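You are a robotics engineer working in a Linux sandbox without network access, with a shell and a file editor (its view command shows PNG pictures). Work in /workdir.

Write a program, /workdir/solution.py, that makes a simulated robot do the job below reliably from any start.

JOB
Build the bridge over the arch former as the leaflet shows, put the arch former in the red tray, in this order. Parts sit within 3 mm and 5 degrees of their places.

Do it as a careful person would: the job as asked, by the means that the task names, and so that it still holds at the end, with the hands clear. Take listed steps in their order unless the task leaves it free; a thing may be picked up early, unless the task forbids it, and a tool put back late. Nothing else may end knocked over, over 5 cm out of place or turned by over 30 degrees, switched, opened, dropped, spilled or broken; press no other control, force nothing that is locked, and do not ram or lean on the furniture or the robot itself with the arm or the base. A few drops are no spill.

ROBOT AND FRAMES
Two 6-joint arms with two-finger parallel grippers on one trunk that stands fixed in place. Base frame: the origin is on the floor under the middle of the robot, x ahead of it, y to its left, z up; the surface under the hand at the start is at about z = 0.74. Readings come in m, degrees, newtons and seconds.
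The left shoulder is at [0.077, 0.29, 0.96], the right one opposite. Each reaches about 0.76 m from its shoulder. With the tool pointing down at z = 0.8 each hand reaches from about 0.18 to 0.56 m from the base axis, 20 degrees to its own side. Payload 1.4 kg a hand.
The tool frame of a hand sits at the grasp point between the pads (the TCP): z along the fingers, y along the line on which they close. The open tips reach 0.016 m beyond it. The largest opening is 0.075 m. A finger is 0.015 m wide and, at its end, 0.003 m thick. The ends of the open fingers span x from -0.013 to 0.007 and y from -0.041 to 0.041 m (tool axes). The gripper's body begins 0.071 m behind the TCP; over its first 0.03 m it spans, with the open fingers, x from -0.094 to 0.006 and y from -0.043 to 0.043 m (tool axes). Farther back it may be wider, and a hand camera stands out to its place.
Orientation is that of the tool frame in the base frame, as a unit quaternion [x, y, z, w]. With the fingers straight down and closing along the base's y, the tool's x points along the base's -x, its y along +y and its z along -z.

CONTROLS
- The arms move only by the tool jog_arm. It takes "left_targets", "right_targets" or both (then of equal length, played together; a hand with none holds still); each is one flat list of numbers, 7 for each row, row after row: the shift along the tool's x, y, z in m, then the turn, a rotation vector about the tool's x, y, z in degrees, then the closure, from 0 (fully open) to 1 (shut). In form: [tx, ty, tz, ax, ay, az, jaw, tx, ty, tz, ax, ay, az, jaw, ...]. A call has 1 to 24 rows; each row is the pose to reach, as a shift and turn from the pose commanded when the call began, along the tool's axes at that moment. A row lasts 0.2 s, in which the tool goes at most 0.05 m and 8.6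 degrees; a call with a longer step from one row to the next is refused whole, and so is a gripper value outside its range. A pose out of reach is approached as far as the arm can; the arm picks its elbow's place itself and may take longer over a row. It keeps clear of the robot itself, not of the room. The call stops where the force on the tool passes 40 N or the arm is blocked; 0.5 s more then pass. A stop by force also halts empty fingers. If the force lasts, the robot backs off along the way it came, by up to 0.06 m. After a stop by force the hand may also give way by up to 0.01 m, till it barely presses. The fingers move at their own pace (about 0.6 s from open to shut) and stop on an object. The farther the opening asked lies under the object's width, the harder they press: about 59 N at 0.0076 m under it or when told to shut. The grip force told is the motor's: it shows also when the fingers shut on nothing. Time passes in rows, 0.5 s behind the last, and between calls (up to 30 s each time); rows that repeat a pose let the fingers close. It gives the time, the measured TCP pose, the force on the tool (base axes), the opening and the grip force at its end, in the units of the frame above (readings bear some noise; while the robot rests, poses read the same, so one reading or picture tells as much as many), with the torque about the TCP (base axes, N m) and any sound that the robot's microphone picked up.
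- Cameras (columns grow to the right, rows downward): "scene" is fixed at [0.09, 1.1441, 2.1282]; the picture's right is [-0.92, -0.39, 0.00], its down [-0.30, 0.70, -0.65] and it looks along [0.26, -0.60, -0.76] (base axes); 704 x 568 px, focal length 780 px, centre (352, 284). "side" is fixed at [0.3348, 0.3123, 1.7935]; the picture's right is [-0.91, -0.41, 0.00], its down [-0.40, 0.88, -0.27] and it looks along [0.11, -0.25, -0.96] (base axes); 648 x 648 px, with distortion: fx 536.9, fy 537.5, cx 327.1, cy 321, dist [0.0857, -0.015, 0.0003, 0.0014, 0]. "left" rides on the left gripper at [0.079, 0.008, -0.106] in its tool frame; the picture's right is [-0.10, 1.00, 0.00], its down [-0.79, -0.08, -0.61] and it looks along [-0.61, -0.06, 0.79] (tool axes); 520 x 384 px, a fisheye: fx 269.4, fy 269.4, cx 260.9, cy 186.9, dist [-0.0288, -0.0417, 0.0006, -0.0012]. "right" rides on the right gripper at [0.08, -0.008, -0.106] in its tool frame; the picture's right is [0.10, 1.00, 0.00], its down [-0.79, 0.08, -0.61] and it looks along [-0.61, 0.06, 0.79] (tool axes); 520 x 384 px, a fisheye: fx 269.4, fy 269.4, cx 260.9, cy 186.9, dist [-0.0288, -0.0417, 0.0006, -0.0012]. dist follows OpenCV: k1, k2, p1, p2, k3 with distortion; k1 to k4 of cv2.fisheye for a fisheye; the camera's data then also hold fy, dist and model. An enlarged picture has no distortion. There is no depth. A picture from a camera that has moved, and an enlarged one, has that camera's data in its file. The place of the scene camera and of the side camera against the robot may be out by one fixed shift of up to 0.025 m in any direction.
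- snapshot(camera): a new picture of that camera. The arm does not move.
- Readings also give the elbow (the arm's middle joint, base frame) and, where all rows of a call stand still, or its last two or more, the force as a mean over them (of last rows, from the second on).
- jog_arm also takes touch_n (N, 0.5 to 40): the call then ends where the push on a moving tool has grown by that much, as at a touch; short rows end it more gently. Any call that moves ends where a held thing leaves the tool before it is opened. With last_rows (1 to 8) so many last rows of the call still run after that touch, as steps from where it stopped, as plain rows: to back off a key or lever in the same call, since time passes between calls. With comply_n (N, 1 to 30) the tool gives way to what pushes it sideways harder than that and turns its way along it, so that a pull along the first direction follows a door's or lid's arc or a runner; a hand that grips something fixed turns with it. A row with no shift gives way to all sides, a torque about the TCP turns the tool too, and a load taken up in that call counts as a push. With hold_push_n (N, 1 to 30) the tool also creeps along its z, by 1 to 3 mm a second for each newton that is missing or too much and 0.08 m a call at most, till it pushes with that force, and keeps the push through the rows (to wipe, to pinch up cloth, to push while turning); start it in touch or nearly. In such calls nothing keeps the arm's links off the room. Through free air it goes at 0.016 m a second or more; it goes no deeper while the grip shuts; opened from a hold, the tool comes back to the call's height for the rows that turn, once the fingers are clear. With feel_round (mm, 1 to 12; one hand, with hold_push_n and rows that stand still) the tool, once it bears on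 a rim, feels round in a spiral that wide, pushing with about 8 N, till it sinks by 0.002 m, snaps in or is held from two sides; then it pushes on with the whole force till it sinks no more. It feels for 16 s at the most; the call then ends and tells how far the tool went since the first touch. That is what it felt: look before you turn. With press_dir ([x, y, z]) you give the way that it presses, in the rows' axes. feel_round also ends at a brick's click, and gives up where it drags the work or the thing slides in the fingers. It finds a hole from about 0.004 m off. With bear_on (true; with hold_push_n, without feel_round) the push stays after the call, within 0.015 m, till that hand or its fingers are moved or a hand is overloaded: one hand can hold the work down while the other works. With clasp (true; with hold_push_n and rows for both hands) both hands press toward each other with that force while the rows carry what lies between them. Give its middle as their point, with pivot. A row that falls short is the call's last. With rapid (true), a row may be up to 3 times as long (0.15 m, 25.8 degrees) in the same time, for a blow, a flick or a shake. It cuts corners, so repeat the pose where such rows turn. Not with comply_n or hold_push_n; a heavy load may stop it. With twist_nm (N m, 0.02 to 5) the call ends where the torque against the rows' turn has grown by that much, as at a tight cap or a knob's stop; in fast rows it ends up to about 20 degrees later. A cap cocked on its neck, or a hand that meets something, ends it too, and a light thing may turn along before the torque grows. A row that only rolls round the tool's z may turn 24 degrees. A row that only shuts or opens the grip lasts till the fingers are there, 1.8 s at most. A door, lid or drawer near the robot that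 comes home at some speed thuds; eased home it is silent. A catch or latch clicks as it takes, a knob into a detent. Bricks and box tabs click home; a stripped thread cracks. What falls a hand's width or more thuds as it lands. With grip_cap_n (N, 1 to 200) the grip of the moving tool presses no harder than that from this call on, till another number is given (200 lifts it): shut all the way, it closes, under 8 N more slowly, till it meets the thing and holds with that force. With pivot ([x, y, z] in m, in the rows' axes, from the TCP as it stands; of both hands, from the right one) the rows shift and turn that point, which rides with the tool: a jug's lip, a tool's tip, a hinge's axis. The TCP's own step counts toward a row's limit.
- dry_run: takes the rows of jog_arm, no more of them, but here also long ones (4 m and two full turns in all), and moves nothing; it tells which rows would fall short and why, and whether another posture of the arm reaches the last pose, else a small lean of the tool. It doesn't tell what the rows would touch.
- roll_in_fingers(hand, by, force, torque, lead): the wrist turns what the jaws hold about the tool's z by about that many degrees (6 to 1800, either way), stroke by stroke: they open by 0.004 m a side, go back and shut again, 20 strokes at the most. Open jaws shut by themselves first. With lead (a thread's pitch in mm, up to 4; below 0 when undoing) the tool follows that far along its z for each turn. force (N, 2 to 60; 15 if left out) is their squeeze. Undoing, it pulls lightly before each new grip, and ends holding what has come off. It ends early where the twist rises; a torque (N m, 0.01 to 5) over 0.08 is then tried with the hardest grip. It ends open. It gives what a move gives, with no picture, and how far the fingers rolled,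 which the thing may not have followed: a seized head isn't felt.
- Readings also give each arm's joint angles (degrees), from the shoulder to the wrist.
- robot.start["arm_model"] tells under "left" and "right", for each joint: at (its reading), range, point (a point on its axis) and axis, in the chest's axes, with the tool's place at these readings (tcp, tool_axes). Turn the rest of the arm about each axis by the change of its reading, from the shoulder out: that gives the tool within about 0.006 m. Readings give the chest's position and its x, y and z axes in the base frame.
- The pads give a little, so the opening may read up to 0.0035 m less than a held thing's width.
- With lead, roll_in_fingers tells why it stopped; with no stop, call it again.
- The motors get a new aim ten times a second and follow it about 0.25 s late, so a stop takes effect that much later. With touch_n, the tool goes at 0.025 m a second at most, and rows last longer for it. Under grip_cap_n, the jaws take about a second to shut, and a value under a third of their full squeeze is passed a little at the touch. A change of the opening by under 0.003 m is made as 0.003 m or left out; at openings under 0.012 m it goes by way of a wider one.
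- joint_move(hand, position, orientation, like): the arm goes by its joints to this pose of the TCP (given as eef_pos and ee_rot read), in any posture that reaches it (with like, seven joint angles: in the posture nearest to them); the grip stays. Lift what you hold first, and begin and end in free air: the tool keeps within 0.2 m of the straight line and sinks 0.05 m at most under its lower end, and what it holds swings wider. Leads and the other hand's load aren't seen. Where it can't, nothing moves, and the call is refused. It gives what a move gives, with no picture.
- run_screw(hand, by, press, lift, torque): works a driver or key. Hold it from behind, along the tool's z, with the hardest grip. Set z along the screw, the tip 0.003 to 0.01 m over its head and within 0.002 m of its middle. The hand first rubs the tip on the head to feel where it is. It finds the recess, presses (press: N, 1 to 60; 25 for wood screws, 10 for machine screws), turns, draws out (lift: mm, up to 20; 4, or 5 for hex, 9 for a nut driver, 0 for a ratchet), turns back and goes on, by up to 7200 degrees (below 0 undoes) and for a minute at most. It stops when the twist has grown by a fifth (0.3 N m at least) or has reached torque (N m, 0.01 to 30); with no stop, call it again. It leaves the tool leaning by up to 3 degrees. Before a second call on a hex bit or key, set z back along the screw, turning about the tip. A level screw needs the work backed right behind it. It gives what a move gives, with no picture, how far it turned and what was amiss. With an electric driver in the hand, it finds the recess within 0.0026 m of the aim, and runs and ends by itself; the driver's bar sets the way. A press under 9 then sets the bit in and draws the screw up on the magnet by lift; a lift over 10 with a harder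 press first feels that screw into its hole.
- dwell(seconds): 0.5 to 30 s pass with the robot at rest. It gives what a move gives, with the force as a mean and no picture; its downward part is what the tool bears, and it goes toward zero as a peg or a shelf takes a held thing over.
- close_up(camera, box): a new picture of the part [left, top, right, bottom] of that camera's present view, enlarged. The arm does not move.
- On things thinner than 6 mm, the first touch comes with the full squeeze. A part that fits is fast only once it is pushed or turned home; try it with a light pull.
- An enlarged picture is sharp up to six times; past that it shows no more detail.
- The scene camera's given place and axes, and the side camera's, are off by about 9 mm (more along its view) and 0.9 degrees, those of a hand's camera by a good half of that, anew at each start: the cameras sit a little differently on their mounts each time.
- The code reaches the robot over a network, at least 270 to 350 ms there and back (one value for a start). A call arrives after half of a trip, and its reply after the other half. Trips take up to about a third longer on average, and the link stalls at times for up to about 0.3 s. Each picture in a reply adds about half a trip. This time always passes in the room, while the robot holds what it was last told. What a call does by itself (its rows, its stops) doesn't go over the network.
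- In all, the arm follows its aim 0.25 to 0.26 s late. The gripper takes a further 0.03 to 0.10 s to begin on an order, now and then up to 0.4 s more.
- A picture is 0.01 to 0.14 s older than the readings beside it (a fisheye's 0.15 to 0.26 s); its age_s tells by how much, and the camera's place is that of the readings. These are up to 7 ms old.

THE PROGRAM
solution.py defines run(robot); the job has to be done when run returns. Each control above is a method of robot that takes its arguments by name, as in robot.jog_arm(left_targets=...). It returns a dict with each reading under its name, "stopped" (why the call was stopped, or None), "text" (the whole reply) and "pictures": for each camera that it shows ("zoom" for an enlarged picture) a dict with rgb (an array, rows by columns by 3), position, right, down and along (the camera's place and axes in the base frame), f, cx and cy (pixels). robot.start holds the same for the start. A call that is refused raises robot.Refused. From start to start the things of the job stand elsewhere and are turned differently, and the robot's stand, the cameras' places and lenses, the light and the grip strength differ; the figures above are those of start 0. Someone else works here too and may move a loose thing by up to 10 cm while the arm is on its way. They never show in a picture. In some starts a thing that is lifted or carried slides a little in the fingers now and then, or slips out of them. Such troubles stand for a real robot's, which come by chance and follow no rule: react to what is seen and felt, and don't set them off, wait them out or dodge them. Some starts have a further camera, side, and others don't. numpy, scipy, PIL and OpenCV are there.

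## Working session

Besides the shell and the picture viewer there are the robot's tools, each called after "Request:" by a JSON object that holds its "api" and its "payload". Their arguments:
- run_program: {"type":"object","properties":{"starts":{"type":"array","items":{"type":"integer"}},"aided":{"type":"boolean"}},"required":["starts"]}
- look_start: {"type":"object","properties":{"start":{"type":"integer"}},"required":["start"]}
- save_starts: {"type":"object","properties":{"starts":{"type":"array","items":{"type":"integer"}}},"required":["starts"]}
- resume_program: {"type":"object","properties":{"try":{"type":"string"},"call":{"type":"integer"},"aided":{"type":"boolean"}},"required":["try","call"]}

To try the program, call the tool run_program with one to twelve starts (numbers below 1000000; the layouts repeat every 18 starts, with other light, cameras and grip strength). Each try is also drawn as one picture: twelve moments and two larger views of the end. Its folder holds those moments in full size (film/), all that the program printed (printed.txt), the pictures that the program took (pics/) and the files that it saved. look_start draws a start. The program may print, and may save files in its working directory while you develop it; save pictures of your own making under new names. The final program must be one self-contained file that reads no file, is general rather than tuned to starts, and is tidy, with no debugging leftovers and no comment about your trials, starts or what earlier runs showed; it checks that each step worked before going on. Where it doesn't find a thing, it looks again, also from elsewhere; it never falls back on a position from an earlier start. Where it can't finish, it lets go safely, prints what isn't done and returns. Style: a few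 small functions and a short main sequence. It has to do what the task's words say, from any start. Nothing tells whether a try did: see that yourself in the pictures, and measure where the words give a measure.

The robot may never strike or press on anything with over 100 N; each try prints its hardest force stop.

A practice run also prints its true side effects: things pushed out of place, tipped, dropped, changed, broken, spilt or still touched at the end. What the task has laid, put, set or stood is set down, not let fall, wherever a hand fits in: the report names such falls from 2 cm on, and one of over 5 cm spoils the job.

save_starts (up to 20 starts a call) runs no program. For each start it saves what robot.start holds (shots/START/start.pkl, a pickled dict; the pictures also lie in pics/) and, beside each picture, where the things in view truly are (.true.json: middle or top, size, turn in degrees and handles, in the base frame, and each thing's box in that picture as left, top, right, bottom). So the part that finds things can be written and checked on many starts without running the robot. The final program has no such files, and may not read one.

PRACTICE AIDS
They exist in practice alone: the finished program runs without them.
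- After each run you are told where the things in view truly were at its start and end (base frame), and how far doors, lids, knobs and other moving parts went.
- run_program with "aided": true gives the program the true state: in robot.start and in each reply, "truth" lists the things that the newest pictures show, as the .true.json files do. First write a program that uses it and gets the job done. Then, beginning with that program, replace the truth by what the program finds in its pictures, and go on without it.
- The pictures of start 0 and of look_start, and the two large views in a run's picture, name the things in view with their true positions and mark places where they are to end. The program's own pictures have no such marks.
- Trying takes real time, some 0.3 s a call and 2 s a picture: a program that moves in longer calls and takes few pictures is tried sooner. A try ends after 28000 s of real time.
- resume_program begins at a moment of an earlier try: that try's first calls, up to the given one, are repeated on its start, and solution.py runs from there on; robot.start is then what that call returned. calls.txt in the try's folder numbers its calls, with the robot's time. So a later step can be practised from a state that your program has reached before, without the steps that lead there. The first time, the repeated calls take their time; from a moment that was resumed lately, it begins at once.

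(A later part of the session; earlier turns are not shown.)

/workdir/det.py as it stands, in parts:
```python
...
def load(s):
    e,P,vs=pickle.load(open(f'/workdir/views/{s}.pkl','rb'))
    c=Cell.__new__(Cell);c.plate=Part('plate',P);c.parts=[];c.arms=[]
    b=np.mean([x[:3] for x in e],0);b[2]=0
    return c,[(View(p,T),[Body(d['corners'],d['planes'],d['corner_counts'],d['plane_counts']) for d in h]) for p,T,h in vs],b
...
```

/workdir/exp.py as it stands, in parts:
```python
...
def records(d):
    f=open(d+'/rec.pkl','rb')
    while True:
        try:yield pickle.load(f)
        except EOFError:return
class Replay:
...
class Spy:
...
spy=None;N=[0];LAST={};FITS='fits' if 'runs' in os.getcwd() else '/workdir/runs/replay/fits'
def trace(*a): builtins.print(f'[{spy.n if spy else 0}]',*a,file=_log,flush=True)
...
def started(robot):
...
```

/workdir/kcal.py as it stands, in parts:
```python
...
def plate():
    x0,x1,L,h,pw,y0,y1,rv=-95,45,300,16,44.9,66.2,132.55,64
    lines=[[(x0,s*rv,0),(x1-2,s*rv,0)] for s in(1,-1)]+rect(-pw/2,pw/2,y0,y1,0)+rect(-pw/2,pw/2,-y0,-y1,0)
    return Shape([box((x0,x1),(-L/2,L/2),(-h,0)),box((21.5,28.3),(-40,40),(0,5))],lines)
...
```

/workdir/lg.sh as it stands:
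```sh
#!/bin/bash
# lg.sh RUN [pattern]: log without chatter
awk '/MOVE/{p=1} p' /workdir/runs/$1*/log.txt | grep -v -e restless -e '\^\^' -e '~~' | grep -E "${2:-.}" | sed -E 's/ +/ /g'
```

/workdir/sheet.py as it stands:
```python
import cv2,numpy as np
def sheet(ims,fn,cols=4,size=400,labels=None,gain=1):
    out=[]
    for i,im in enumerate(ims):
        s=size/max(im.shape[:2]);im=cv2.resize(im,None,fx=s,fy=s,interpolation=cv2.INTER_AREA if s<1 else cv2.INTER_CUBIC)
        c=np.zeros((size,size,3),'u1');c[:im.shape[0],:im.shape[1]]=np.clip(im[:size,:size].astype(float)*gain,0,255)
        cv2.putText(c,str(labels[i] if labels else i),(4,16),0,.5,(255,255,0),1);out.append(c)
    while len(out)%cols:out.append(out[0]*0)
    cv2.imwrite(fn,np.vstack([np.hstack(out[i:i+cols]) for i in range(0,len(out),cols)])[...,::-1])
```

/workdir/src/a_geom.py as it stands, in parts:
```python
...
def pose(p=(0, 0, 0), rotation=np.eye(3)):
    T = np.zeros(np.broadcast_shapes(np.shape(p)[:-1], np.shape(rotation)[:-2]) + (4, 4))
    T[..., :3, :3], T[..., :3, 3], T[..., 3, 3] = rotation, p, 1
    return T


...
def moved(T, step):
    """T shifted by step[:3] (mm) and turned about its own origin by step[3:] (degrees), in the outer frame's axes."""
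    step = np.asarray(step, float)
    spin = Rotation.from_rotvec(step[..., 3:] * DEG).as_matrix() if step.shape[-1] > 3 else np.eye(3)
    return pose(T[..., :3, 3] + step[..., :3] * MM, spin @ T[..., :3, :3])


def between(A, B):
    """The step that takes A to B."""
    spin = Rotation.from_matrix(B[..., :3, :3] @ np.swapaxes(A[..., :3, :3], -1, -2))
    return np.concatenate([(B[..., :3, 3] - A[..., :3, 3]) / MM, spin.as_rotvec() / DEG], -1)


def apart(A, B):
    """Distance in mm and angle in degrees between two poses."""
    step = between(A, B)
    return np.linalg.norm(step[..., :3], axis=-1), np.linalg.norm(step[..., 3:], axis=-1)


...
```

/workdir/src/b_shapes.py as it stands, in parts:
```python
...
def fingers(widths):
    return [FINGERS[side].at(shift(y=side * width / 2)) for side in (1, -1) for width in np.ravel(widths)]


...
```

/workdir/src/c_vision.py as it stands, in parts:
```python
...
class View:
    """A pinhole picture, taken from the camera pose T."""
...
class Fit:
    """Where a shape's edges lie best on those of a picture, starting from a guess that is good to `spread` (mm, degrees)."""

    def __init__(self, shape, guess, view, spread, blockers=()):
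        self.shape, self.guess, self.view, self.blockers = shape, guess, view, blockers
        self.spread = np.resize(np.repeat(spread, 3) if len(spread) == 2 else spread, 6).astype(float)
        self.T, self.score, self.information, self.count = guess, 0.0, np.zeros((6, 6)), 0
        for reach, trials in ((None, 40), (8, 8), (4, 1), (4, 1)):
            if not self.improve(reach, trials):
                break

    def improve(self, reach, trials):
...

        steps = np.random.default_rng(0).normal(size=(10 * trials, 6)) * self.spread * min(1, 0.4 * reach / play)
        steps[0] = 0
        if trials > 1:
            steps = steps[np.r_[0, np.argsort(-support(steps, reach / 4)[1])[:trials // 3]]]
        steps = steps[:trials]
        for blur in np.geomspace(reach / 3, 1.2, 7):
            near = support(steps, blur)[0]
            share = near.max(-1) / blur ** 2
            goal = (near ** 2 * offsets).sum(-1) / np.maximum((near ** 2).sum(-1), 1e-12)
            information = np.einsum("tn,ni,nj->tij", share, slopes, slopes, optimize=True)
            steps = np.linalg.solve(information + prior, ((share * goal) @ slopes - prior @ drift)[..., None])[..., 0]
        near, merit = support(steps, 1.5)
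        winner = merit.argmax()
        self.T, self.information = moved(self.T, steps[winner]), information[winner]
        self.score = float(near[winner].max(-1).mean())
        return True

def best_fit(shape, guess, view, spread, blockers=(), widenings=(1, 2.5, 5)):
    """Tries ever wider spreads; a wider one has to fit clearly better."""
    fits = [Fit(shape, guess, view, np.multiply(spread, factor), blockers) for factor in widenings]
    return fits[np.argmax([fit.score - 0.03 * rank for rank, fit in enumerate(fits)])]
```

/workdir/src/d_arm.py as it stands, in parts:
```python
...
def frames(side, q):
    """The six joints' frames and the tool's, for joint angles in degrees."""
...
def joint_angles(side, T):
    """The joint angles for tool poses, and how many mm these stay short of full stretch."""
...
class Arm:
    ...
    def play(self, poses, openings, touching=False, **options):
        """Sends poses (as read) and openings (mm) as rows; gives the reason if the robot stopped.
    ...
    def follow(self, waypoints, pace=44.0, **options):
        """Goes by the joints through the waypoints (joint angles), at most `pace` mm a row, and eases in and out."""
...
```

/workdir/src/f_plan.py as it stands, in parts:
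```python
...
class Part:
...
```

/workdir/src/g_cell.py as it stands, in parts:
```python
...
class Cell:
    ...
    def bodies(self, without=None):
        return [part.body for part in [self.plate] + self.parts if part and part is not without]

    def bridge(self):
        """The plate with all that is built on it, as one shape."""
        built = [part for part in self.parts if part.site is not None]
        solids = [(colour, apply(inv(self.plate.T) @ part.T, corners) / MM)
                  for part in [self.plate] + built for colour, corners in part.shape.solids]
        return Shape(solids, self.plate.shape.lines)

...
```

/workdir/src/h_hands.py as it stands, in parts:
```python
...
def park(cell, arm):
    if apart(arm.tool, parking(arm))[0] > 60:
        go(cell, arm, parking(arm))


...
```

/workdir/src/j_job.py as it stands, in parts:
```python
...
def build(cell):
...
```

View /tmp/s.png

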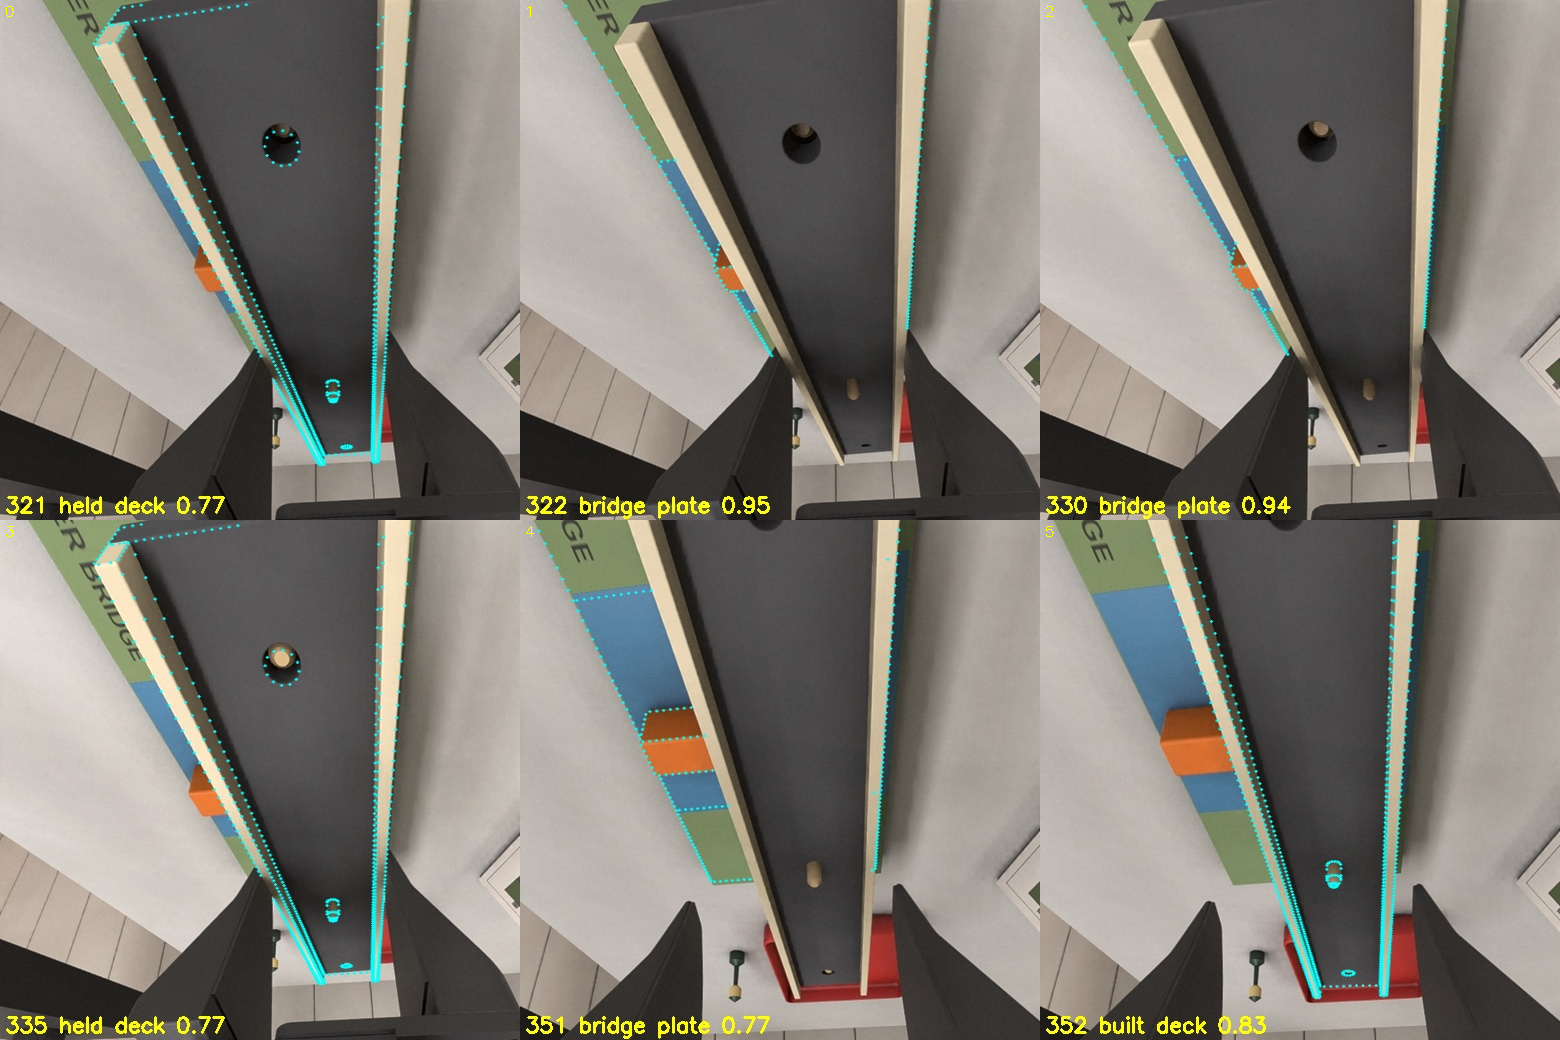

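```bash
cd /workdir; export OMP_NUM_THREADS=1 OPENBLAS_NUM_THREADS=1; ./lg.sh 022_start107 | grep -v errors | awk -F'[][]' '$2>=296 && $2<=357' | cut -c1-110 | grep -v lying; cat > /tmp/lag.py <<'E'
import sys;sys.path.insert(0,'/workdir')
from exp import *
for run in sys.argv[1:]:
  cmd={};out={'left':[],'right':[]}
  for i,(n,k,r) in enumerate(records('/workdir/runs/'+run)):
    for h in('left','right'):
        if h+'_eef_pos' not in r:continue
        read=pose(r[h+'_eef_pos'],Rotation.from_quat(r[h+'_ee_rot']).as_matrix())
        if h not in cmd:cmd[h]=read
        if n=='jog_arm' and h+'_targets' in k:
            rows=np.reshape(k[h+'_targets'],(-1,7));row=rows[-1]
            old=cmd[h];cmd[h]=old@pose(row[:3],Rotation.from_rotvec(row[3:6]*DEG).as_matrix())
            if r['stopped']:cmd[h]=read
            out[h].append(np.r_[i,between(cmd[h],read),apart(old,cmd[h])[0]])
  for h in out:
    o=np.array(out[h]);print(run,h,len(o));print(o[::max(1,len(o)//8)].round(1))
E
python3 /tmp/lag.py 022_start107
```

```text
[296] #128 bridge plate 0.54 735 [-0.64 -0.84 -0.81 0.22 0.22 -0.03]
[296] #129 built stone 0.84 96 [ 0.33 -0.49 -0.11 -2.71 0.29 0.12]
[296] SITS stone [ 0.33 -0.49 -0.11 -2.71 0.29 0.11] 0.84 0.5
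[296] MOVE left stone w44 twist 0 from [612.82 231.7 ] to [543.23 62.04 802.54] last=True tilt 0 lean u18
[305] LAG [ 0.51 0.14 -2.8 0.01 0.11 0. ] 9 [10. 69. 39. 55. 93. -1.]
[306] #132 held stone 0.65 298 [ 2.45 0.15 -0.48 0.14 0.42 0.29]
[309] #133 held stone 0.73 173 [-0.21 -0.39 1.06 -0.06 -0.2 -0.11]
[309] #134 bridge plate 0.71 400 [-0.26 0.34 0.29 -0.11 0.4 -0.19]
[312] #135 held stone 0.80 131 [ 0.03 -0.19 0.3 -0.23 -0.15 -0.1 ]
[312] #136 bridge plate 0.65 571 [-0.26 0.83 -0.32 0.2 0.31 -0.01]
[312] hover miss [ 1.2 0.65 0.91 -0.28 -0.45 -0.35]
[315] #137 held stone 0.81 131 [ 0.09 -0.02 0.07 -0.08 -0.15 0.04]
[315] #138 bridge plate 0.66 567 [ 0.04 0.49 -0.2 0.19 0.19 -0.02]
[315] hover miss [ 0.79 0.72 -0.81 -0.27 -0.07 0.14]
[318] #139 held stone 0.79 131 [-0.02 -0.02 0.02 0.03 0.02 0.01]
[318] #140 bridge plate 0.66 564 [-0.15 -0.16 -0.13 0.16 0.12 -0.08]
[318] hover miss [ 0.38 0.51 -0.78 -0.21 0.01 0.16]
[319] lag [-0.06 -0.09 2.24 -0.09 0.2 0.1 ] [-1.1 -0.3 0.2]
[321] #141 held stone 0.80 130 [-0.05 0.04 0.02 0.07 0.07 -0.07]
[321] #142 bridge plate 0.67 570 [-0.34 0.3 -0.78 0.16 0.14 -0.03]
[321] end miss [ 0.69 0.55 2.51 -0.17 0.01 0.07]
[325] #143 bridge plate 0.65 537 [-0.12 -0.66 0.17 -0.2 0.12 -0.09]
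[325] #144 built stone 0.79 158 [ 0.56 -1.36 1.53 -0.37 0.09 0.24]
[325] SITS stone [ 0.55 -1.36 1.53 -0.37 0.08 0.24] 0.79 2.0
[325] MOVE left stone w44 twist 0 from [456.49 368.39] to [543.21 -3.51 813.69] last=True tilt 2 lean d36
[326] LAG [-0.97 -1.73 2.26 -0.22 0.05 0.12] 16 [ 13. 37. 105. 41. 147. 92.]
[337] #147 held stone 0.77 297 [-0.25 0.83 1.05 4.32 -0.71 0.9 ]
[339] LAG [-1.31 1.46 -2.83 0.5 0.31 0.47] 31 [ 31. 65. 32. 67. 67. -57.]
[341] #148 held stone 0.81 84 [-0.37 0.56 0.25 -0.16 -0.09 -0.58]
[341] #149 bridge plate 0.75 385 [-2.48 -0.57 0.28 -0.5 -0.17 0.13]
[344] #150 held stone 0.79 104 [ 0.17 0.36 0.04 0.2 -0.01 0.3 ]
[344] #151 bridge plate 0.72 426 [-1.3 -1.12 0.65 -0.31 -0.08 0.07]
[344] hover miss [-0.3 1.17 -0.48 0.34 -0.17 -0.1 ]
[347] #152 held stone 0.82 67 [-0.05 0.18 0.13 -0.16 0.29 -0.06]
[347] #153 bridge plate 0.72 429 [-0.72 -0.72 0.53 -0.22 -0.05 0.07]
[347] hover miss [-0.4 0.98 -0.39 0.19 0.11 -0.22]
[350] #154 held stone 0.82 66 [-0.03 0.05 0.12 -0.23 0.14 -0.08]
[350] #155 bridge plate 0.70 420 [-0.43 -0.18 0.22 -0.15 -0.03 0.06]
[350] hover miss [-0.88 0.07 -0.17 -0.05 0.24 -0.39]
[351] lag [ 0.18 0.29 1.33 -0.13 0.2 0.01] [ 1.8 -0.7 2.4]
[353] #156 held stone 0.83 99 [ 0.02 -0.1 -0.15 0.43 -0.14 0. ]
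[353] #157 bridge plate 0.73 397 [-0.45 -0.33 -0.14 -0.08 0.02 0.04]
[353] end miss [-0.52 0.77 1.25 0.44 -0.05 -0. ]
[357] #158 bridge plate 0.61 469 [ 0.24 1.24 1.14 0.07 -0.08 0.34]
[357] #159 built stone 0.83 108 [-0.72 0.26 -0.06 0.65 0.03 0.55]
[357] SITS stone [-0.71 0.26 -0.06 0.65 0.03 0.55] 0.83 0.7
[357] MOVE left stone w44 twist 0 from [326.2 255.06] to [543.23 41.67 812.92] last=True tilt 0 lean d30
022_start107 left 132
[[  5.    0.    0.1   0.   -0.    0.1   0.    0. ]
 [156.   -0.6  -0.2   1.8   0.2   0.1   0.1   0. ]
 [246.   -1.1   0.1   1.1   0.1   0.1   0.1   0. ]
 [305.    0.4  -0.1  -1.8   0.1   0.2   0.1  29.7]
 [342.   -0.9   0.5  -0.9   0.1   0.2  -0.2  27.8]
 [382.   -0.2   0.5  -1.5   0.3   0.3   0.2   0. ]
 [417.   -0.2  -0.4   0.1   0.1   0.4  -0.2   0. ]
 [447.   -0.    1.5   1.4  -0.2   0.2  -0.2 264.3]
 [495.    0.4  -0.1   0.6   0.4  -0.1   0.3 258.9]]
022_start107 right 111
[[  9.   -0.   -1.   -1.   -0.1  -0.   -0.1 283.4]
 [ 68.   -0.3  -0.1  -0.2  -0.1   0.4  -0.4 260. ]
 [ 97.   -0.3  -0.8  -1.4  -0.1  -0.2  -0.    7.4]
 [127.   -0.7  -0.8   1.4   0.1   0.3   0.2   9.8]
 [152.    0.2  -0.8  -0.1  -0.1  -0.   -0.1   0. ]
 [209.    2.   -2.   -0.8  -0.1  -0.4  -0.    7.4]
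 [234.    0.5  -0.3   1.6  -0.2  -0.1   0.2  28.3]
 [284.    0.9  -1.2   1.4  -0.1   0.1   0.1   2.5]
 [505.    0.5   1.3   0.8  -0.1   0.4   0.4 522.1]]
```

```bash
cd /workdir; export OMP_NUM_THREADS=1 OPENBLAS_NUM_THREADS=1; cat > lagfit.py <<'E'
import sys;sys.path.insert(0,'/workdir')
from exp import *
def calls(run):
  cmd={};out={'left':[],'right':[]};last={}
  for i,(n,k,r) in enumerate(records('/workdir/runs/'+run)):
    for h,side in(('left',1),('right',-1)):
        if h+'_eef_pos' not in r:continue
        read=pose(r[h+'_eef_pos'],Rotation.from_quat(r[h+'_ee_rot']).as_matrix())
        if h not in cmd:cmd[h]=read
        if n=='jog_arm' and h+'_targets' in k:
            rows=np.reshape(k[h+'_targets'],(-1,7))
            P=cmd[h]@pose(rows[:,:3],Rotation.from_rotvec(rows[:,3:6]*DEG).as_matrix())
            q=joint_angles(side,np.concatenate([cmd[h][None],P]))[0];cmd[h]=P[-1]
            out[h].append(dict(i=i,q=q,read=joint_angles(side,read)[0],before=last[h],w=r[h+'_grip_width'],F=np.array(r[h+'_force']),shut=rows[-1,6]>.99))
            if r['stopped']:cmd[h]=read
        last[h]=joint_angles(side,read)[0]
  return out
if __name__=='__main__':
 for run in sys.argv[1:]:
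  for h,C in calls(run).items():
    C=[c for c in C if not c['shut'] and len(c['q'])<24 and len(c['q'])>3]
    print(run,h,len(C))
    for j in range(6):
        e=np.array([c['q'][-1,j]-c['read'][j] for c in C]);d=np.array([c['q'][-1,j]-c['before'][j] for c in C]);v=np.array([c['q'][-1,j]-c['q'][-3,j] for c in C])
        o=[]
        for lo,hi in((-999,-5),(-5,-1.2),(-1.2,-.4),(-.4,0),(0,.4),(.4,1.2),(1.2,5),(5,999)):
            m=(d>lo)&(d<=hi)&((v*d>0)|(abs(d)<1));o.append(f'{np.median(e[m]):5.2f}±{1.48*np.median(abs(e[m]-np.median(e[m]))):.2f}({m.sum():2d})' if m.any() else ' '*14)
        print(j,*o)
E
python3 lagfit.py 022_start91 022_start107
```

```text
022_start91 left 151
0 -0.03±0.15(25)  0.06±0.13( 2) -0.03±0.14( 9) -0.02±0.08(40)  0.00±0.08(47)  0.09±0.07(10)  0.02±0.00( 1)  0.04±0.12(14)
1 -0.05±0.30(16) -0.22±0.21(22) -0.33±0.16( 7) -0.17±0.25( 8)  0.04±0.10(16)  0.01±0.06( 8)  0.11±0.13(41)  0.15±0.30(28)
2  0.20±0.61(39) -0.31±0.23( 6) -0.06±0.27( 4) -0.13±0.45( 5)  0.33±0.56(10)  0.13±0.32(20)  0.19±0.34(29)  0.19±0.38(30)
3 -0.23±0.31(46) -0.14±0.36(27) -0.25±0.51(14) -0.32±0.09( 9)  0.05±0.43( 3)  0.42±0.00( 1)  0.69±0.10( 3) -0.07±0.36(45)
4 -0.13±0.07( 9) -0.06±0.03( 4) -0.12±0.08(11) -0.06±0.13(34)  0.11±0.11(44)  0.23±0.16(18)  0.22±0.20(12)  0.20±0.16(15)
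5 -0.13±0.19(24)                -0.15±0.17(16) -0.06±0.13(40)  0.04±0.12(38)  0.21±0.10( 9)  0.08±0.19( 2)  0.08±0.19(19)
022_start91 right 66
0 -0.03±0.15(21)  0.02±0.14( 5) -0.03±0.03( 2) -0.00±0.09( 8)  0.04±0.08(11) -0.02±0.14( 4)  0.04±0.05( 2) -0.02±0.25(11)
1  0.15±0.61(15) -0.08±0.29( 5) -0.33±0.00( 1)  0.07±0.17( 3)  0.07±0.00( 1)  0.36±0.25( 4)  0.07±0.20(11)  0.14±0.39(24)
2 -0.07±0.66(18) -0.40±0.85( 7)  0.06±0.00( 1) -0.17±0.11( 2) -0.19±0.00( 1) -0.05±0.33(11) -0.15±0.11( 5) -0.30±0.44(19)
3 -0.11±0.30(27) -0.13±0.12( 8)  0.42±0.00( 1)  0.09±0.27( 2)                 0.15±0.00( 1) -0.23±0.41( 3)  0.14±0.25(22)
4 -0.20±0.10( 8) -0.18±0.00( 2) -0.08±0.33( 2) -0.10±0.06(14) -0.02±0.17(15)  0.14±0.14( 4)  0.01±0.12( 6)  0.09±0.21(12)
5 -0.20±0.19(17) -0.03±0.27( 4) -0.14±0.00( 1) -0.04±0.13( 8)  0.09±0.19( 9)  0.09±0.10( 5)  0.18±0.67( 2)  0.10±0.37(16)
022_start107 left 67
0 -0.09±0.09(17) -0.10±0.00( 2)  0.01±0.16( 2) -0.03±0.06(12)  0.03±0.05(17)  0.08±0.05( 3)  0.30±0.00( 1)  0.03±0.06(11)
1 -0.20±0.26(12)  0.01±0.26(10) -0.43±0.13( 3) -0.07±0.13( 4) -0.18±0.24( 4) -0.12±0.07( 4)  0.23±0.11(11) -0.03±0.22(15)
2  0.12±0.48(12) -0.17±0.12( 8)  0.17±0.50( 4)  0.26±0.20( 2)  0.12±0.25( 2) -0.22±0.19( 9)  0.18±0.36( 7)  0.08±0.26(16)
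3 -0.16±0.31(22) -0.25±0.16(13) -0.08±0.17( 3)  0.25±0.67( 2)                -0.34±0.40( 4)  0.16±0.00( 1)  0.12±0.36(21)
4 -0.35±0.18( 8) -0.26±0.00( 1) -0.07±0.09( 2) -0.10±0.08(15)  0.01±0.14(14)  0.11±0.02( 7)  0.02±0.09( 7)  0.34±0.09(10)
5 -0.22±0.19(12) -0.17±0.06( 6)  0.03±0.01( 3) -0.18±0.10(17)  0.05±0.16(10)  0.03±0.01( 2)                 0.06±0.10(12)
022_start107 right 60
0  0.05±0.12(20)  0.01±0.00( 2)                 0.01±0.04(10)  0.08±0.06(16)                                0.05±0.11(11)
1 -0.02±0.18(13) -0.21±0.29( 6) -0.03±0.18( 4) -0.02±0.18( 5)  0.02±0.07( 5)  0.47±0.21( 3)  0.06±0.18(10)  0.20±0.32(13)
2 -0.15±0.44(16)  0.13±0.09( 5) -0.25±0.00( 1)  0.08±0.30( 2) -0.03±0.36( 3)  0.26±0.37( 9)  0.14±0.17( 4)  0.04±0.47(17)
3 -0.19±0.39(18) -0.19±0.40(12)  0.01±0.19( 4) -0.10±0.11( 2) -0.18±0.00( 1)  0.69±0.62( 2) -0.10±0.00( 1)  0.12±0.16(20)
4 -0.19±0.07(10) -0.16±0.00( 1) -0.12±0.13( 5) -0.09±0.08( 9)  0.10±0.15(17) -0.01±0.03( 2)  0.20±0.06( 7)  0.22±0.08( 8)
5 -0.11±0.21(15) -0.14±0.01( 3) -0.27±0.15( 2) -0.12±0.15( 8)  0.07±0.10(13)  0.05±0.01( 3)                 0.20±0.15(14)
```

```bash
cd /workdir; export OMP_NUM_THREADS=1 OPENBLAS_NUM_THREADS=1; cat > /tmp/l2.py <<'E'
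import sys;sys.path.insert(0,'/workdir')
from lagfit import *
rows=[]
for run in ('022_start91','022_start107'):
  for h,C in calls(run).items():
    s=1 if h=='left' else -1
    for c in C:
        F=frames(s,np.array([c['q'][0],c['q'][-1],c['before'],c['read']]))[-1]
        rows.append(np.r_[c['i'],len(c['q'])-1,c['shut'],c['w']*1000,between(F[0],F[1])[:3],between(F[2],F[3])[:3],between(F[1],F[3]),between(F[0],F[2])[:3]])
R=np.array(rows);d=np.linalg.norm(R[:,4:7],axis=1)
z=R[(d<.01)&(R[:,2]==0)&(R[:,1]==1)];print('zero-motion, open: change of reading',len(z),z[:,7:10].std(0),np.median(abs(z[:,7:10]),0));print(z[:10,[0,7,8,9]].T)
for lo,hi in((.01,2),(2,4),(4,12),(12,40),(40,70),(70,2000)):
  for shut in(0,1):
    m=(d>lo)&(d<=hi)&(R[:,2]==shut)&(R[:,1]<24)&(R[:,1]>2)
    if m.sum()<4:continue
    e=R[m,10:16];print(lo,hi,shut,m.sum(),'lag med',np.median(e,0),'mad',1.48*np.median(abs(e-np.median(e,0)),0),'corr with old lag',np.array([np.corrcoef(e[:,k],R[m,16+k])[0,1] for k in range(3)]),'with move',np.array([np.corrcoef(e[:,k],R[m,4+k])[0,1] for k in range(3)]))
E
python3 /tmp/l2.py; python3 - <<'E'
import sys;sys.path.insert(0,'/workdir')
from exp import *
for i,(n,k,r) in enumerate(records('/workdir/runs/022_start107')):
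    if i in(310,):print(r['text'])
E
ls -l --time-style=full-iso runs/022_start107/fits | awk 'NR>130&&NR<162{print substr($7,4,7),$9}' | tr '\n' ' '
```

```text
zero-motion, open: change of reading 68 [0.25 0.29 0.57] [0.1 0.  0.1]
[[  5.    7.   71.  113.  201.  226.  257.  282.  313.  341. ]
 [ -0.1   0.   -0.3   0.    0.   -0.1  -0.1  -0.1   0.   -0.1]
 [  0.    0.    0.1   0.2   0.    0.   -0.   -0.   -0.1  -0. ]
 [ -0.    0.   -0.4  -0.6   0.    0.1  -0.2   0.    0.1   0. ]]
0.01 2 1 52 lag med [-0.14  0.29 -0.95  0.18  0.16  0.05] mad [0.61 0.77 1.1  0.32 0.26 0.12] corr with old lag [0.63 0.7  0.64] with move [-0.19 -0.22 -0.55]
2 4 1 20 lag med [ 0.4  -0.25  0.54  0.03  0.07  0.04] mad [0.83 0.92 1.13 0.27 0.43 0.19] corr with old lag [0.62 0.74 0.24] with move [-0.13  0.05 -0.33]
4 12 0 14 lag med [ 0.07 -0.37  0.38 -0.22  0.16  0.03] mad [1.24 0.35 1.85 0.16 0.32 0.08] corr with old lag [ 0.35  0.03 -0.14] with move [ 0.41 -0.24  0.03]
4 12 1 65 lag med [-0.21  0.15 -0.03  0.05  0.07  0.04] mad [0.94 1.09 1.43 0.28 0.32 0.15] corr with old lag [ 0.47  0.54 -0.14] with move [-0.28 -0.3  -0.65]
12 40 0 100 lag med [-0.03 -0.19  0.84 -0.06  0.04 -0.03] mad [0.61 0.64 0.97 0.16 0.19 0.16] corr with old lag [0.55 0.26 0.33] with move [ 0.    0.01 -0.37]
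12 40 1 122 lag med [-0.11 -0.04 -0.51  0.04  0.1   0.03] mad [0.77 0.79 1.64 0.23 0.22 0.19] corr with old lag [ 0.46  0.33 -0.3 ] with move [-0.03 -0.05 -0.43]
40 70 0 46 lag med [ 0.26 -0.2  -0.63 -0.   -0.01 -0.01] mad [0.81 0.52 0.91 0.18 0.15 0.17] corr with old lag [ 0.43 -0.1  -0.04] with move [-0.3  -0.31 -0.35]
70 2000 0 146 lag med [-0.31 -0.01  0.16 -0.01  0.04 -0.  ] mad [1.22 0.86 1.03 0.21 0.18 0.2 ] corr with old lag [0.41 0.02 0.16] with move [-0.24 -0.1  -0.35]
70 2000 1 24 lag med [-0.41  0.27  0.42  0.09  0.05  0.07] mad [0.88 1.11 1.43 0.24 0.23 0.23] corr with old lag [-0.06  0.46  0.33] with move [ 0.31 -0.08 -0.11]
time_s: 526.9
left_eef_pos: [0.5308, 0.0503, 0.8293]
left_ee_rot: [-0.696, 0.707, -0.087, -0.087]
left_force: [-0.2, 1.1, -0.5]
left_torque: [0.05, 0.03, -0.01]
left_grip_width: 0.0429
left_grasp_force: 60.3
left_joint angles: [19.4, 58.8, 0.0, 54.9, 61.7, 76.7, 109.1]
left_elbow: [0.292, 0.2181, 1.0972]
right_eef_pos: [0.281, -0.5166, 0.9984]
right_ee_rot: [0.351, 0.936, 0.008, 0.006]
right_force: [-0.6, -0.4, -0.1]
right_torque: [0.02, -0.03, -0.01]
right_grip_width: 0.0598
right_grasp_force: 0.1
right_joint angles: [-44.5, 17.9, 0.0, 79.5, 82.3, 88.8, -3.4]
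right_elbow: [0.1319, -0.3709, 1.211]
left joints allow a turn about the tool's z of: [40.0, 0.0]
chest position: [-0.0001, 0.0001, 0.9599]
chest axes: [[1.0, 0.0, 0.0], [0.0, 1.0, 0.0], [0.0, 0.0, 1.0]]
20:34.0 130.jpg 20:38.5 131.jpg 20:49.5 132.jpg 21:02.0 133.jpg 21:02.3 134.jpg 21:12.7 135.jpg 21:13.0 136.jpg 21:19.4 137.jpg 21:19.7 138.jpg 21:26.0 139.jpg 21:26.3 140.jpg 21:32.9 141.jpg 21:33.1 142.jpg 21:41.7 143.jpg 21:41.8 144.jpg 21:51.1 145.jpg 21:56.7 146.jpg 22:10.9 147.jpg 22:31.2 148.jpg 22:31.4 149.jpg 22:40.3 150.jpg 22:40.5 151.jpg 22:47.8 152.jpg 22:48.0 153.jpg 22:54.9 154.jpg 22:55.1 155.jpg 23:03.4 156.jpg 23:03.6 157.jpg 23:12.8 158.jpg 23:12.9 159.jpg 23:23.6 160.jpg 
```

```bash
cd /workdir; cp solution.py main_run.py; cat > solution.py <<'E'
import sys;sys.path.insert(0,'/workdir')
from exp import *
import exp
def run(robot):
    exp.spy=spy=Spy(robot);cell=Cell(spy);arm=cell.arms[0];park(cell,cell.arms[1]);rng=np.random.default_rng(1)
    T0=frames(1,np.array([19.4,50,55,62,77,100.]))[-1];arm.aim=arm.read
    arm.follow([joint_angles(1,T0)[0]]);arm.aim=T0
    def go(T,extra):
        q0,q1=joint_angles(1,np.array([arm.aim,T]))[0]
        q=np.vstack([np.linspace(q0,q1,4)[1:],q1+extra,[q1]])
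        arm.play(frames(1,q)[-1],75,touching=True);return between(T,arm.read)
    alt=lambda n:((-1.)**np.arange(n)*np.linspace(1,0,n+1)[:-1])[:,None]
    S=np.array([.5,.6,-1,-.6,.7,.7])
    pats={'none':np.zeros((1,6)),'a.6x6':alt(6)*S*.6,'a1.2x6':alt(6)*S*1.2,'a1.2x10':alt(10)*S*1.2,'slow.7':np.repeat(alt(5),2,0)*S*.7,'a2x8':alt(8)*S*2}
    for name,extra in pats.items():
        E=np.array([go(moved(T0,rng.normal(size=6)*[5,5,5,1,1,1]),extra) for _ in range(10)])
        trace(name,'mean',E.mean(0),'std',E.std(0))
E
```

```text
(no output)
```

Request:
{"api": "run_program", "payload": {"starts": [91]}}

```text
start 91: the program ran to its end; ended at 193 s after 66 calls; force stops 0; side effects: none; picture: runs/023_start91/film.png
truly, at the start (base frame, m): abutment block middle [0.347, -0.221, 0.764], turned -14.0 degrees; abutment block middle [0.307, -0.306, 0.764], turned 24.0 degrees; arch stone middle [0.387, -0.024, 0.753], turned -62.0 degrees; arch stone middle [0.388, 0.077, 0.753], turned 10.0 degrees; arch stone middle [0.334, 0.392, 0.753], turned -173.0 degrees; arch stone middle [0.379, 0.325, 0.753], turned 21.0 degrees; arch stone middle [0.608, 0.218, 0.753], turned 175.0 degrees; arch stone middle [0.341, 0.238, 0.753], turned -147.0 degrees; keystone middle [0.536, 0.415, 0.753], turned 86.0 degrees; bridge pier middle [0.396, -0.142, 0.772], turned 23.0 degrees; bridge pier middle [0.46, -0.125, 0.772], turned 9.0 degrees; road deck middle [0.316, 0.033, 0.749], turned -91.0 degrees; model lamp post middle [0.417, -0.263, 0.77], turned 70.0 degrees; arch former middle [0.533, 0.114, 0.786], turned -10.0 degrees; red tray top [0.54, -0.285, 0.744], turned -90.0 degrees; red tray middle [0.54, -0.285, 0.752], turned -90.0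 degrees
truly, at the end (base frame, m): abutment block middle [0.347, -0.221, 0.764], turned -14.0 degrees; abutment block middle [0.307, -0.306, 0.764], turned 24.0 degrees; arch stone middle [0.387, -0.024, 0.753], turned -62.0 degrees; arch stone middle [0.388, 0.077, 0.753], turned 10.0 degrees; arch stone middle [0.334, 0.392, 0.753], turned -173.0 degrees; arch stone middle [0.379, 0.325, 0.753], turned 21.0 degrees; arch stone middle [0.608, 0.218, 0.753], turned 175.0 degrees; arch stone middle [0.341, 0.238, 0.753], turned -147.0 degrees; keystone middle [0.536, 0.415, 0.753], turned 86.0 degrees; bridge pier middle [0.396, -0.142, 0.772], turned 23.0 degrees; bridge pier middle [0.46, -0.125, 0.772], turned 9.0 degrees; road deck middle [0.316, 0.033, 0.749], turned -91.0 degrees; model lamp post middle [0.417, -0.263, 0.77], turned 70.0 degrees; arch former middle [0.533, 0.114, 0.786], turned -10.0 degrees; red tray top [0.54, -0.285, 0.744], turned -90.0 degrees; leaflet middle [0.817, 0.044, 0.873], turned -102.0 degrees
```

```bash
cd /workdir; grep -v LAG runs/023_start91/log.txt; cat runs/023_start91/printed.txt | tail -5
```

```text
[16] none mean [ 0.21 -0.32  0.51 -0.09  0.03 -0.06] std [0.46 0.73 1.16 0.21 0.23 0.18]
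[26] a.6x6 mean [-0.09 -0.35  0.13 -0.03  0.1   0.02] std [0.73 0.69 1.07 0.13 0.2  0.13]
[36] a1.2x6 mean [-0.38 -0.37  0.57 -0.15  0.08 -0.01] std [0.87 0.35 1.25 0.07 0.17 0.05]
[46] a1.2x10 mean [ 0.04 -0.35  0.07 -0.1   0.08  0.06] std [0.39 0.38 1.08 0.11 0.19 0.08]
[56] slow.7 mean [-0.45 -0.32 -0.   -0.09  0.04 -0.02] std [0.57 0.68 0.87 0.15 0.14 0.09]
[66] a2x8 mean [-0.44 -0.09 -0.03 -0.09  0.07  0.08] std [0.68 0.47 0.74 0.14 0.12 0.15]
```

```bash
cd /workdir; export OMP_NUM_THREADS=1 OPENBLAS_NUM_THREADS=1; cp main_run.py solution.py
grep restless runs/022_start107/log.txt | sed -E 's/.*restless//; s/[][]//g' | awk '{d=sqrt($1*$1+$2*$2+$3*$3); a=sqrt($4*$4+$5*$5+$6*$6); h[int(d*2)/2]++} END{for(k in h)printf "%s:%d ",k,h[k]; print ""}'; grep -c close_up runs/022_start107/calls.txt
cat > /tmp/dump.py <<'E'
import sys;sys.path.insert(0,'/workdir')
import exp
from exp import *
cases=[];old=exp.sight_bridge;oldm=exp.measure;cur=[None]
def sb(cell,arm,view):
    if cur[0]:cases.append((exp.spy.n,cur[0][0].kind,cur[0][1],dict(rgb=view.image.astype('u1'),f=view.f,cx=view.centre[0],cy=view.centre[1]),view.T.copy(),cell.plate.T,[(p.kind,p.T,p.site,p is cur[0][0]) for p in cell.parts],arm.tool,arm.width))
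    return old(cell,arm,view)
def m(cell,arm,part,site):
    cur[0]=(part,site)
    try:return oldm(cell,arm,part,site)
    finally:cur[0]=None
exp.sight_bridge=sb;exp.measure=m;exp.note=lambda *a:0;exp.trace=lambda *a:0
try:build(started(Replay(sys.argv[1],int(sys.argv[2]))))
except (Done,Trouble) as e:print(e)
pickle.dump(cases,open(f'/workdir/views/sits{exp.START}.pkl','wb'));print(len(cases))
E
python3 /tmp/dump.py 022_start91 900 & python3 /tmp/dump.py 022_start107 470; wait
```

```text
0.5:72 1.5:2 0:7 1:36 2:1 
272
close_up asked, close_up recorded
12
close_up asked, close_up recorded
23
```

```bash
cd /workdir; export OMP_NUM_THREADS=1 OPENBLAS_NUM_THREADS=1; python3 - <<'E'
p='src/c_vision.py';s=open(p).read()
s=s.replace("            share = near.max(-1) / blur ** 2\n","            share = near.max(-1) / blur ** 2 / (self.ALIKE if trials == 1 else 1)\n")
s=s.replace('''    def __init__(self, shape, guess, view, spread, blockers=()):
''','''    ALIKE = 8                    # about so many neighbouring points err alike, and so count as one

    def __init__(self, shape, guess, view, spread, blockers=()):
''')
open(p,'w').write(s)
E
cat > /tmp/ev.py <<'E'
import sys;sys.path.insert(0,'/workdir')
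from lib import *
def ev(case,alike,spread,snap):
    n,kind,site,pic,T,P,parts,tool,w=case;Fit.ALIKE=alike;v=View(pic,T)
    c=Cell.__new__(Cell);c.plate=Part('plate',P);c.parts=[]
    for k,Tp,s,me in parts:
        p=Part(k,Tp);p.site=s;c.parts.append(p)
        if s is not None and snap:p.T=moved(P@s,between(P@s,Tp)*[1 if 'stone' in k or k=='former' else 0,k=='former',0,0,0,0])
        if me:part=p
    bl=[b.at(tool) for b in fingers(w)+[PALM]]
    f=best_fit(c.bridge(),P,v,(2,.5),bl+[p.body for p in c.parts if p.site is None]);seen=f.T@inv(P)
    g=best_fit(part.shape,seen@P@site,v,spread,bl+[b.at(seen) for b in c.bodies(without=part)],(1,3,8))
    return between(P@site,inv(seen)@g.T),f.score,g.score
for s in sys.argv[1:]:
  for case in pickle.load(open(f'/workdir/views/sits{s}.pkl','rb')):
    print(case[0],case[1][:4],*[f'{" ".join(f"{x:4.1f}" for x in m)} {a:.2f} {b:.2f} |' for m,a,b in (ev(case,8,(2,1,.7,.7,.7,1),1),ev(case,30,(2,1,.7,.7,.7,1),1))])
E
python3 /tmp/ev.py 91 > /tmp/o1 & python3 /tmp/ev.py 107 > /tmp/o2; wait; cat /tmp/o1 /tmp/o2
```

```text
93 form  0.3 -1.1  0.4 -0.0 -0.1 -0.3 0.80 0.88 |  0.3 -1.0  0.3  0.1 -0.1 -0.3 0.79 0.86 |
146 abut -0.4 -0.4  0.1  0.2  0.0  0.1 0.85 0.71 | -0.4 -0.4  0.1  0.1  0.0  0.1 0.85 0.71 |
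174 abut  0.2 -0.1  0.2  0.1  0.1 -0.1 0.66 0.68 |  0.2 -0.2  0.1  0.1  0.0 -0.1 0.67 0.67 |
198 ston  0.5 -0.9 -0.1  0.2  0.1 -0.1 0.64 0.86 |  0.5  1.2 -0.3  0.6  0.2 -0.1 0.67 0.85 |
224 ston -2.1 -0.8  2.2 -1.1  2.1 -0.3 0.63 0.81 | -1.9 -0.6  1.2 -0.8  1.4 -0.2 0.63 0.76 |
255 ston -1.5 -0.9  0.4  0.6  0.0 -0.3 0.68 0.85 | -1.5 -0.8  0.2  0.5  0.0 -0.3 0.67 0.84 |
280 ston -2.3 -2.0  0.9  1.0 -0.1 -0.1 0.69 0.82 | -2.3 -1.6  0.3  0.7 -0.1 -0.0 0.68 0.83 |
311 ston -0.7 -2.0  0.9  0.9 -0.2 -0.2 0.69 0.86 | -0.7 -1.6  0.2  0.7 -0.1 -0.1 0.68 0.89 |
339 ston -0.5 -2.0  0.8  1.1 -0.2 -0.2 0.68 0.83 | -0.5 -1.7  0.3  0.8 -0.1 -0.1 0.67 0.86 |
367 ston -1.5 -1.9  0.3  0.7 -0.1 -0.3 0.71 0.93 | -1.5 -1.6  0.1  0.4 -0.1 -0.1 0.69 0.90 |
395 ston  0.1 -1.9  0.2  0.7 -0.0 -0.3 0.71 0.93 |  0.1 -1.7 -0.0  0.4 -0.0 -0.2 0.69 0.91 |
425 ston  1.2 -0.0 -0.2 -0.0  0.0 -0.0 0.67 0.81 |  1.5 -0.1 -0.5 -1.8 -0.1 -0.4 0.67 0.85 |
457 ston  0.9 -0.5  0.3  0.2  0.1  0.1 0.62 0.88 |  0.9 -0.4  0.4  0.2  0.0  0.1 0.62 0.89 |
488 ston -0.7  0.6  0.1 -0.1 -0.0 -0.2 0.56 0.94 | -0.6  0.5  0.1 -0.1 -0.0 -0.1 0.55 0.94 |
568 ston  0.9 -0.1 -0.1  1.2  0.2  0.0 0.58 0.95 |  0.8  0.0 -0.1  1.6  0.2 -0.0 0.57 0.95 |
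595 keys  1.4 -0.0 -0.1  0.1  0.1  0.1 0.62 0.95 |  1.3 -0.0 -0.0  0.0  0.1  0.0 0.62 0.94 |
623 pier -0.2  1.4 -0.3 -0.4 -0.3 -0.4 0.62 0.81 | -0.1  1.4 -0.4 -0.5 -0.4 -0.5 0.63 0.82 |
658 pier -0.2  0.6 -0.2 -0.4 -0.2  0.0 0.66 0.84 | -0.3  0.6 -0.1 -0.3 -0.1  0.0 0.63 0.83 |
685 pier -0.5  0.0  1.1 -0.5 -0.6  0.0 0.60 0.79 | -0.2  0.0  0.7 -0.4 -0.4  0.0 0.59 0.77 |
754 deck  2.8  5.0 11.4  0.2 -1.7  0.1 0.73 0.83 |  0.0 -0.8  3.3  0.6 -0.3 -0.0 0.71 0.82 |
819 deck -1.1  0.0  0.3  0.1 -0.1  0.3 0.76 0.78 | -1.1  0.0  0.1  0.0 -0.0  0.3 0.76 0.77 |
850 deck  0.3 -0.0  2.1  0.4 -0.2 -0.0 0.73 0.81 |  0.2  0.3  1.4  0.2 -0.2 -0.0 0.71 0.78 |
878 deck -0.7 -0.1  1.9  0.4 -0.0 -0.2 0.70 0.79 | -0.6 -0.2  1.3  0.2 -0.1 -0.2 0.72 0.77 |
109 form  1.1  1.5  1.0 -0.1 -0.0  0.3 0.74 0.76 |  1.1  1.5  1.1  0.0 -0.1  0.3 0.75 0.77 |
133 form  0.9  0.5  0.8  0.0  0.1  0.5 0.73 0.75 |  0.9  0.5  0.8  0.1 -0.0  0.5 0.71 0.76 |
187 abut -0.3 -0.6  0.3 -0.0  0.1 -0.1 0.68 0.63 | -0.2 -0.5  0.2  0.1  0.0 -0.1 0.67 0.61 |
217 abut  0.2 -0.2 -0.3 -0.2  0.4  0.2 0.79 0.59 |  0.3 -0.1 -0.1 -0.1  0.1  0.2 0.79 0.57 |
243 ston  0.2  1.3 -0.4  0.6  0.4 -0.1 0.70 0.90 |  0.2  1.1 -0.3  0.5  0.2 -0.1 0.68 0.87 |
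267 ston  0.4  0.7 -0.2 -0.3  1.4  0.1 0.64 0.82 |  0.3  0.3 -0.2 -0.3  1.5  0.2 0.61 0.80 |
296 ston  0.5 -0.2 -0.9 -2.7  0.4  0.2 0.55 0.84 |  0.6  0.3 -0.6 -1.5  0.3  0.1 0.54 0.80 |
325 ston  0.5 -0.9  0.9 -0.4  0.0  0.2 0.61 0.78 |  0.6 -0.4  0.1  0.0  0.0  0.0 0.61 0.75 |
357 ston -0.8 -0.0  0.1  0.2 -0.1 -0.0 0.61 0.74 | -0.6  0.0  0.0  0.1 -0.0  0.0 0.59 0.73 |
385 ston -1.4 -0.1  0.2  0.9  0.1 -0.9 0.61 0.92 | -1.4 -0.1  0.2  1.0  0.3 -1.0 0.61 0.92 |
415 keys -0.4  0.8  1.8 -0.0 -4.0 -0.9 0.57 0.78 | -1.7  0.7  0.8 -0.6 -0.4 -0.3 0.56 0.69 |
462 keys -2.9  0.1 -0.1 -0.0 -0.1 -0.1 0.57 0.83 | -2.9  0.0 -0.2  0.0 -0.0 -0.3 0.57 0.83 |
```

```bash
cd /workdir; ./lg.sh 022_start107 | grep -v errors | awk -F'[][]' '$2>=398 && $2<=462' | cut -c1-110 | grep -E 'lag|miss|built|#1[89]' | head -40; grep -n 'built keystone' runs/022_start107/log.txt | cut -c1-50
```

```text
[402] hover miss [-0.45 1.8 1.65 0.59 0.01 -0.24]
[405] #180 held keystone 0.86 81 [ 0.1 0.37 0.05 0.08 -0.09 0.24]
[405] #181 bridge plate 0.61 514 [ 0.44 0.18 0.75 -0.8 -0.17 0.02]
[405] hover miss [-0.84 1.07 -1.84 0.63 0.23 0.08]
[408] #182 held keystone 0.88 82 [ 0.02 0.02 -0.03 0. 0.02 0.12]
[408] #183 bridge plate 0.61 510 [ 0.13 -0.46 0.56 -0.14 -0.16 0.05]
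[408] hover miss [-0.94 0.64 0.13 -0.12 -0.03 0.12]
[409] lag [-0.27 -0.34 0.6 -0.49 -0.12 0.05] [-2.5 0.2 -0.6]
[411] #184 held keystone 0.88 69 [-0.03 -0.2 -0.03 0.13 0.03 -0.07]
[411] #185 bridge plate 0.53 504 [-0.08 -1.88 -0.6 -0.5 -0.35 0.18]
[411] end miss [-0.6 0.19 0.93 0.11 0.1 -0.14]
[415] #186 bridge plate 0.50 590 [ 1.18 1.9 1.72 -0.37 0.13 0.63]
[415] #187 built keystone 0.76 84 [-1.27 -1.83 0.74 0.8 -4.23 -1.03]
[419] #188 lying keystone 0.83 192 [ 0.38 -0.53 1.63 -0.16 -0.12 0.36]
[422] #189 lying keystone 0.82 212 [-0.35 0.21 -0.55 -0.1 0.09 0.09]
[427] #190 held keystone 0.62 319 [ 1.08 1.54 0.42 0.09 -1.1 -1.6 ]
[430] #191 held keystone 0.63 319 [ 0.02 0.06 0.04 -0. 0.01 0.11]
[438] #192 lying keystone 0.79 279 [-1.02 -0.32 0.85 0.06 0.98 -0.08]
[441] #193 lying keystone 0.75 309 [-0.19 -0.28 0.31 0.35 0.11 -0.13]
[446] #194 held keystone 0.71 297 [-0.26 -1.44 -0.66 0.61 -0.3 0.53]
[449] #195 held keystone 0.75 143 [ 0.32 0.77 0.52 0.21 0.33 -0.28]
[449] #196 bridge plate 0.53 541 [ 0.55 -0.09 0.89 -0.55 -0.17 0.66]
[452] #197 held keystone 0.77 93 [ 0.14 1. 0.39 0.74 -0.32 0.51]
[452] #198 bridge plate 0.59 582 [ 0.38 0.94 0.18 0.11 -0.03 0.45]
[452] hover miss [-1.34 -0.21 0.94 0.49 -0.65 0.26]
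[455] #199 held keystone 0.80 88 [ 0.03 0.16 0.02 0.11 -0.07 0.2 ]
[455] hover miss [-0.23 -0.24 0.71 0.26 -0.38 0.54]
[456] lag [-0.18 -1.43 0.8 -0.4 0.32 0.08] [-2. 0.4 0.9]
[458] end miss [-0.54 -1.17 -0.4 -2.16 2.14 0.24]
[462] #204 built keystone 0.73 51 [-2.89 -1.49 -0.66 0.4 -0.28 -0.47]
455:[415]    #187 built keystone 0.76 84 [-1.27 -1
500:[462]    #204 built keystone 0.73 51 [-2.89 -1
```

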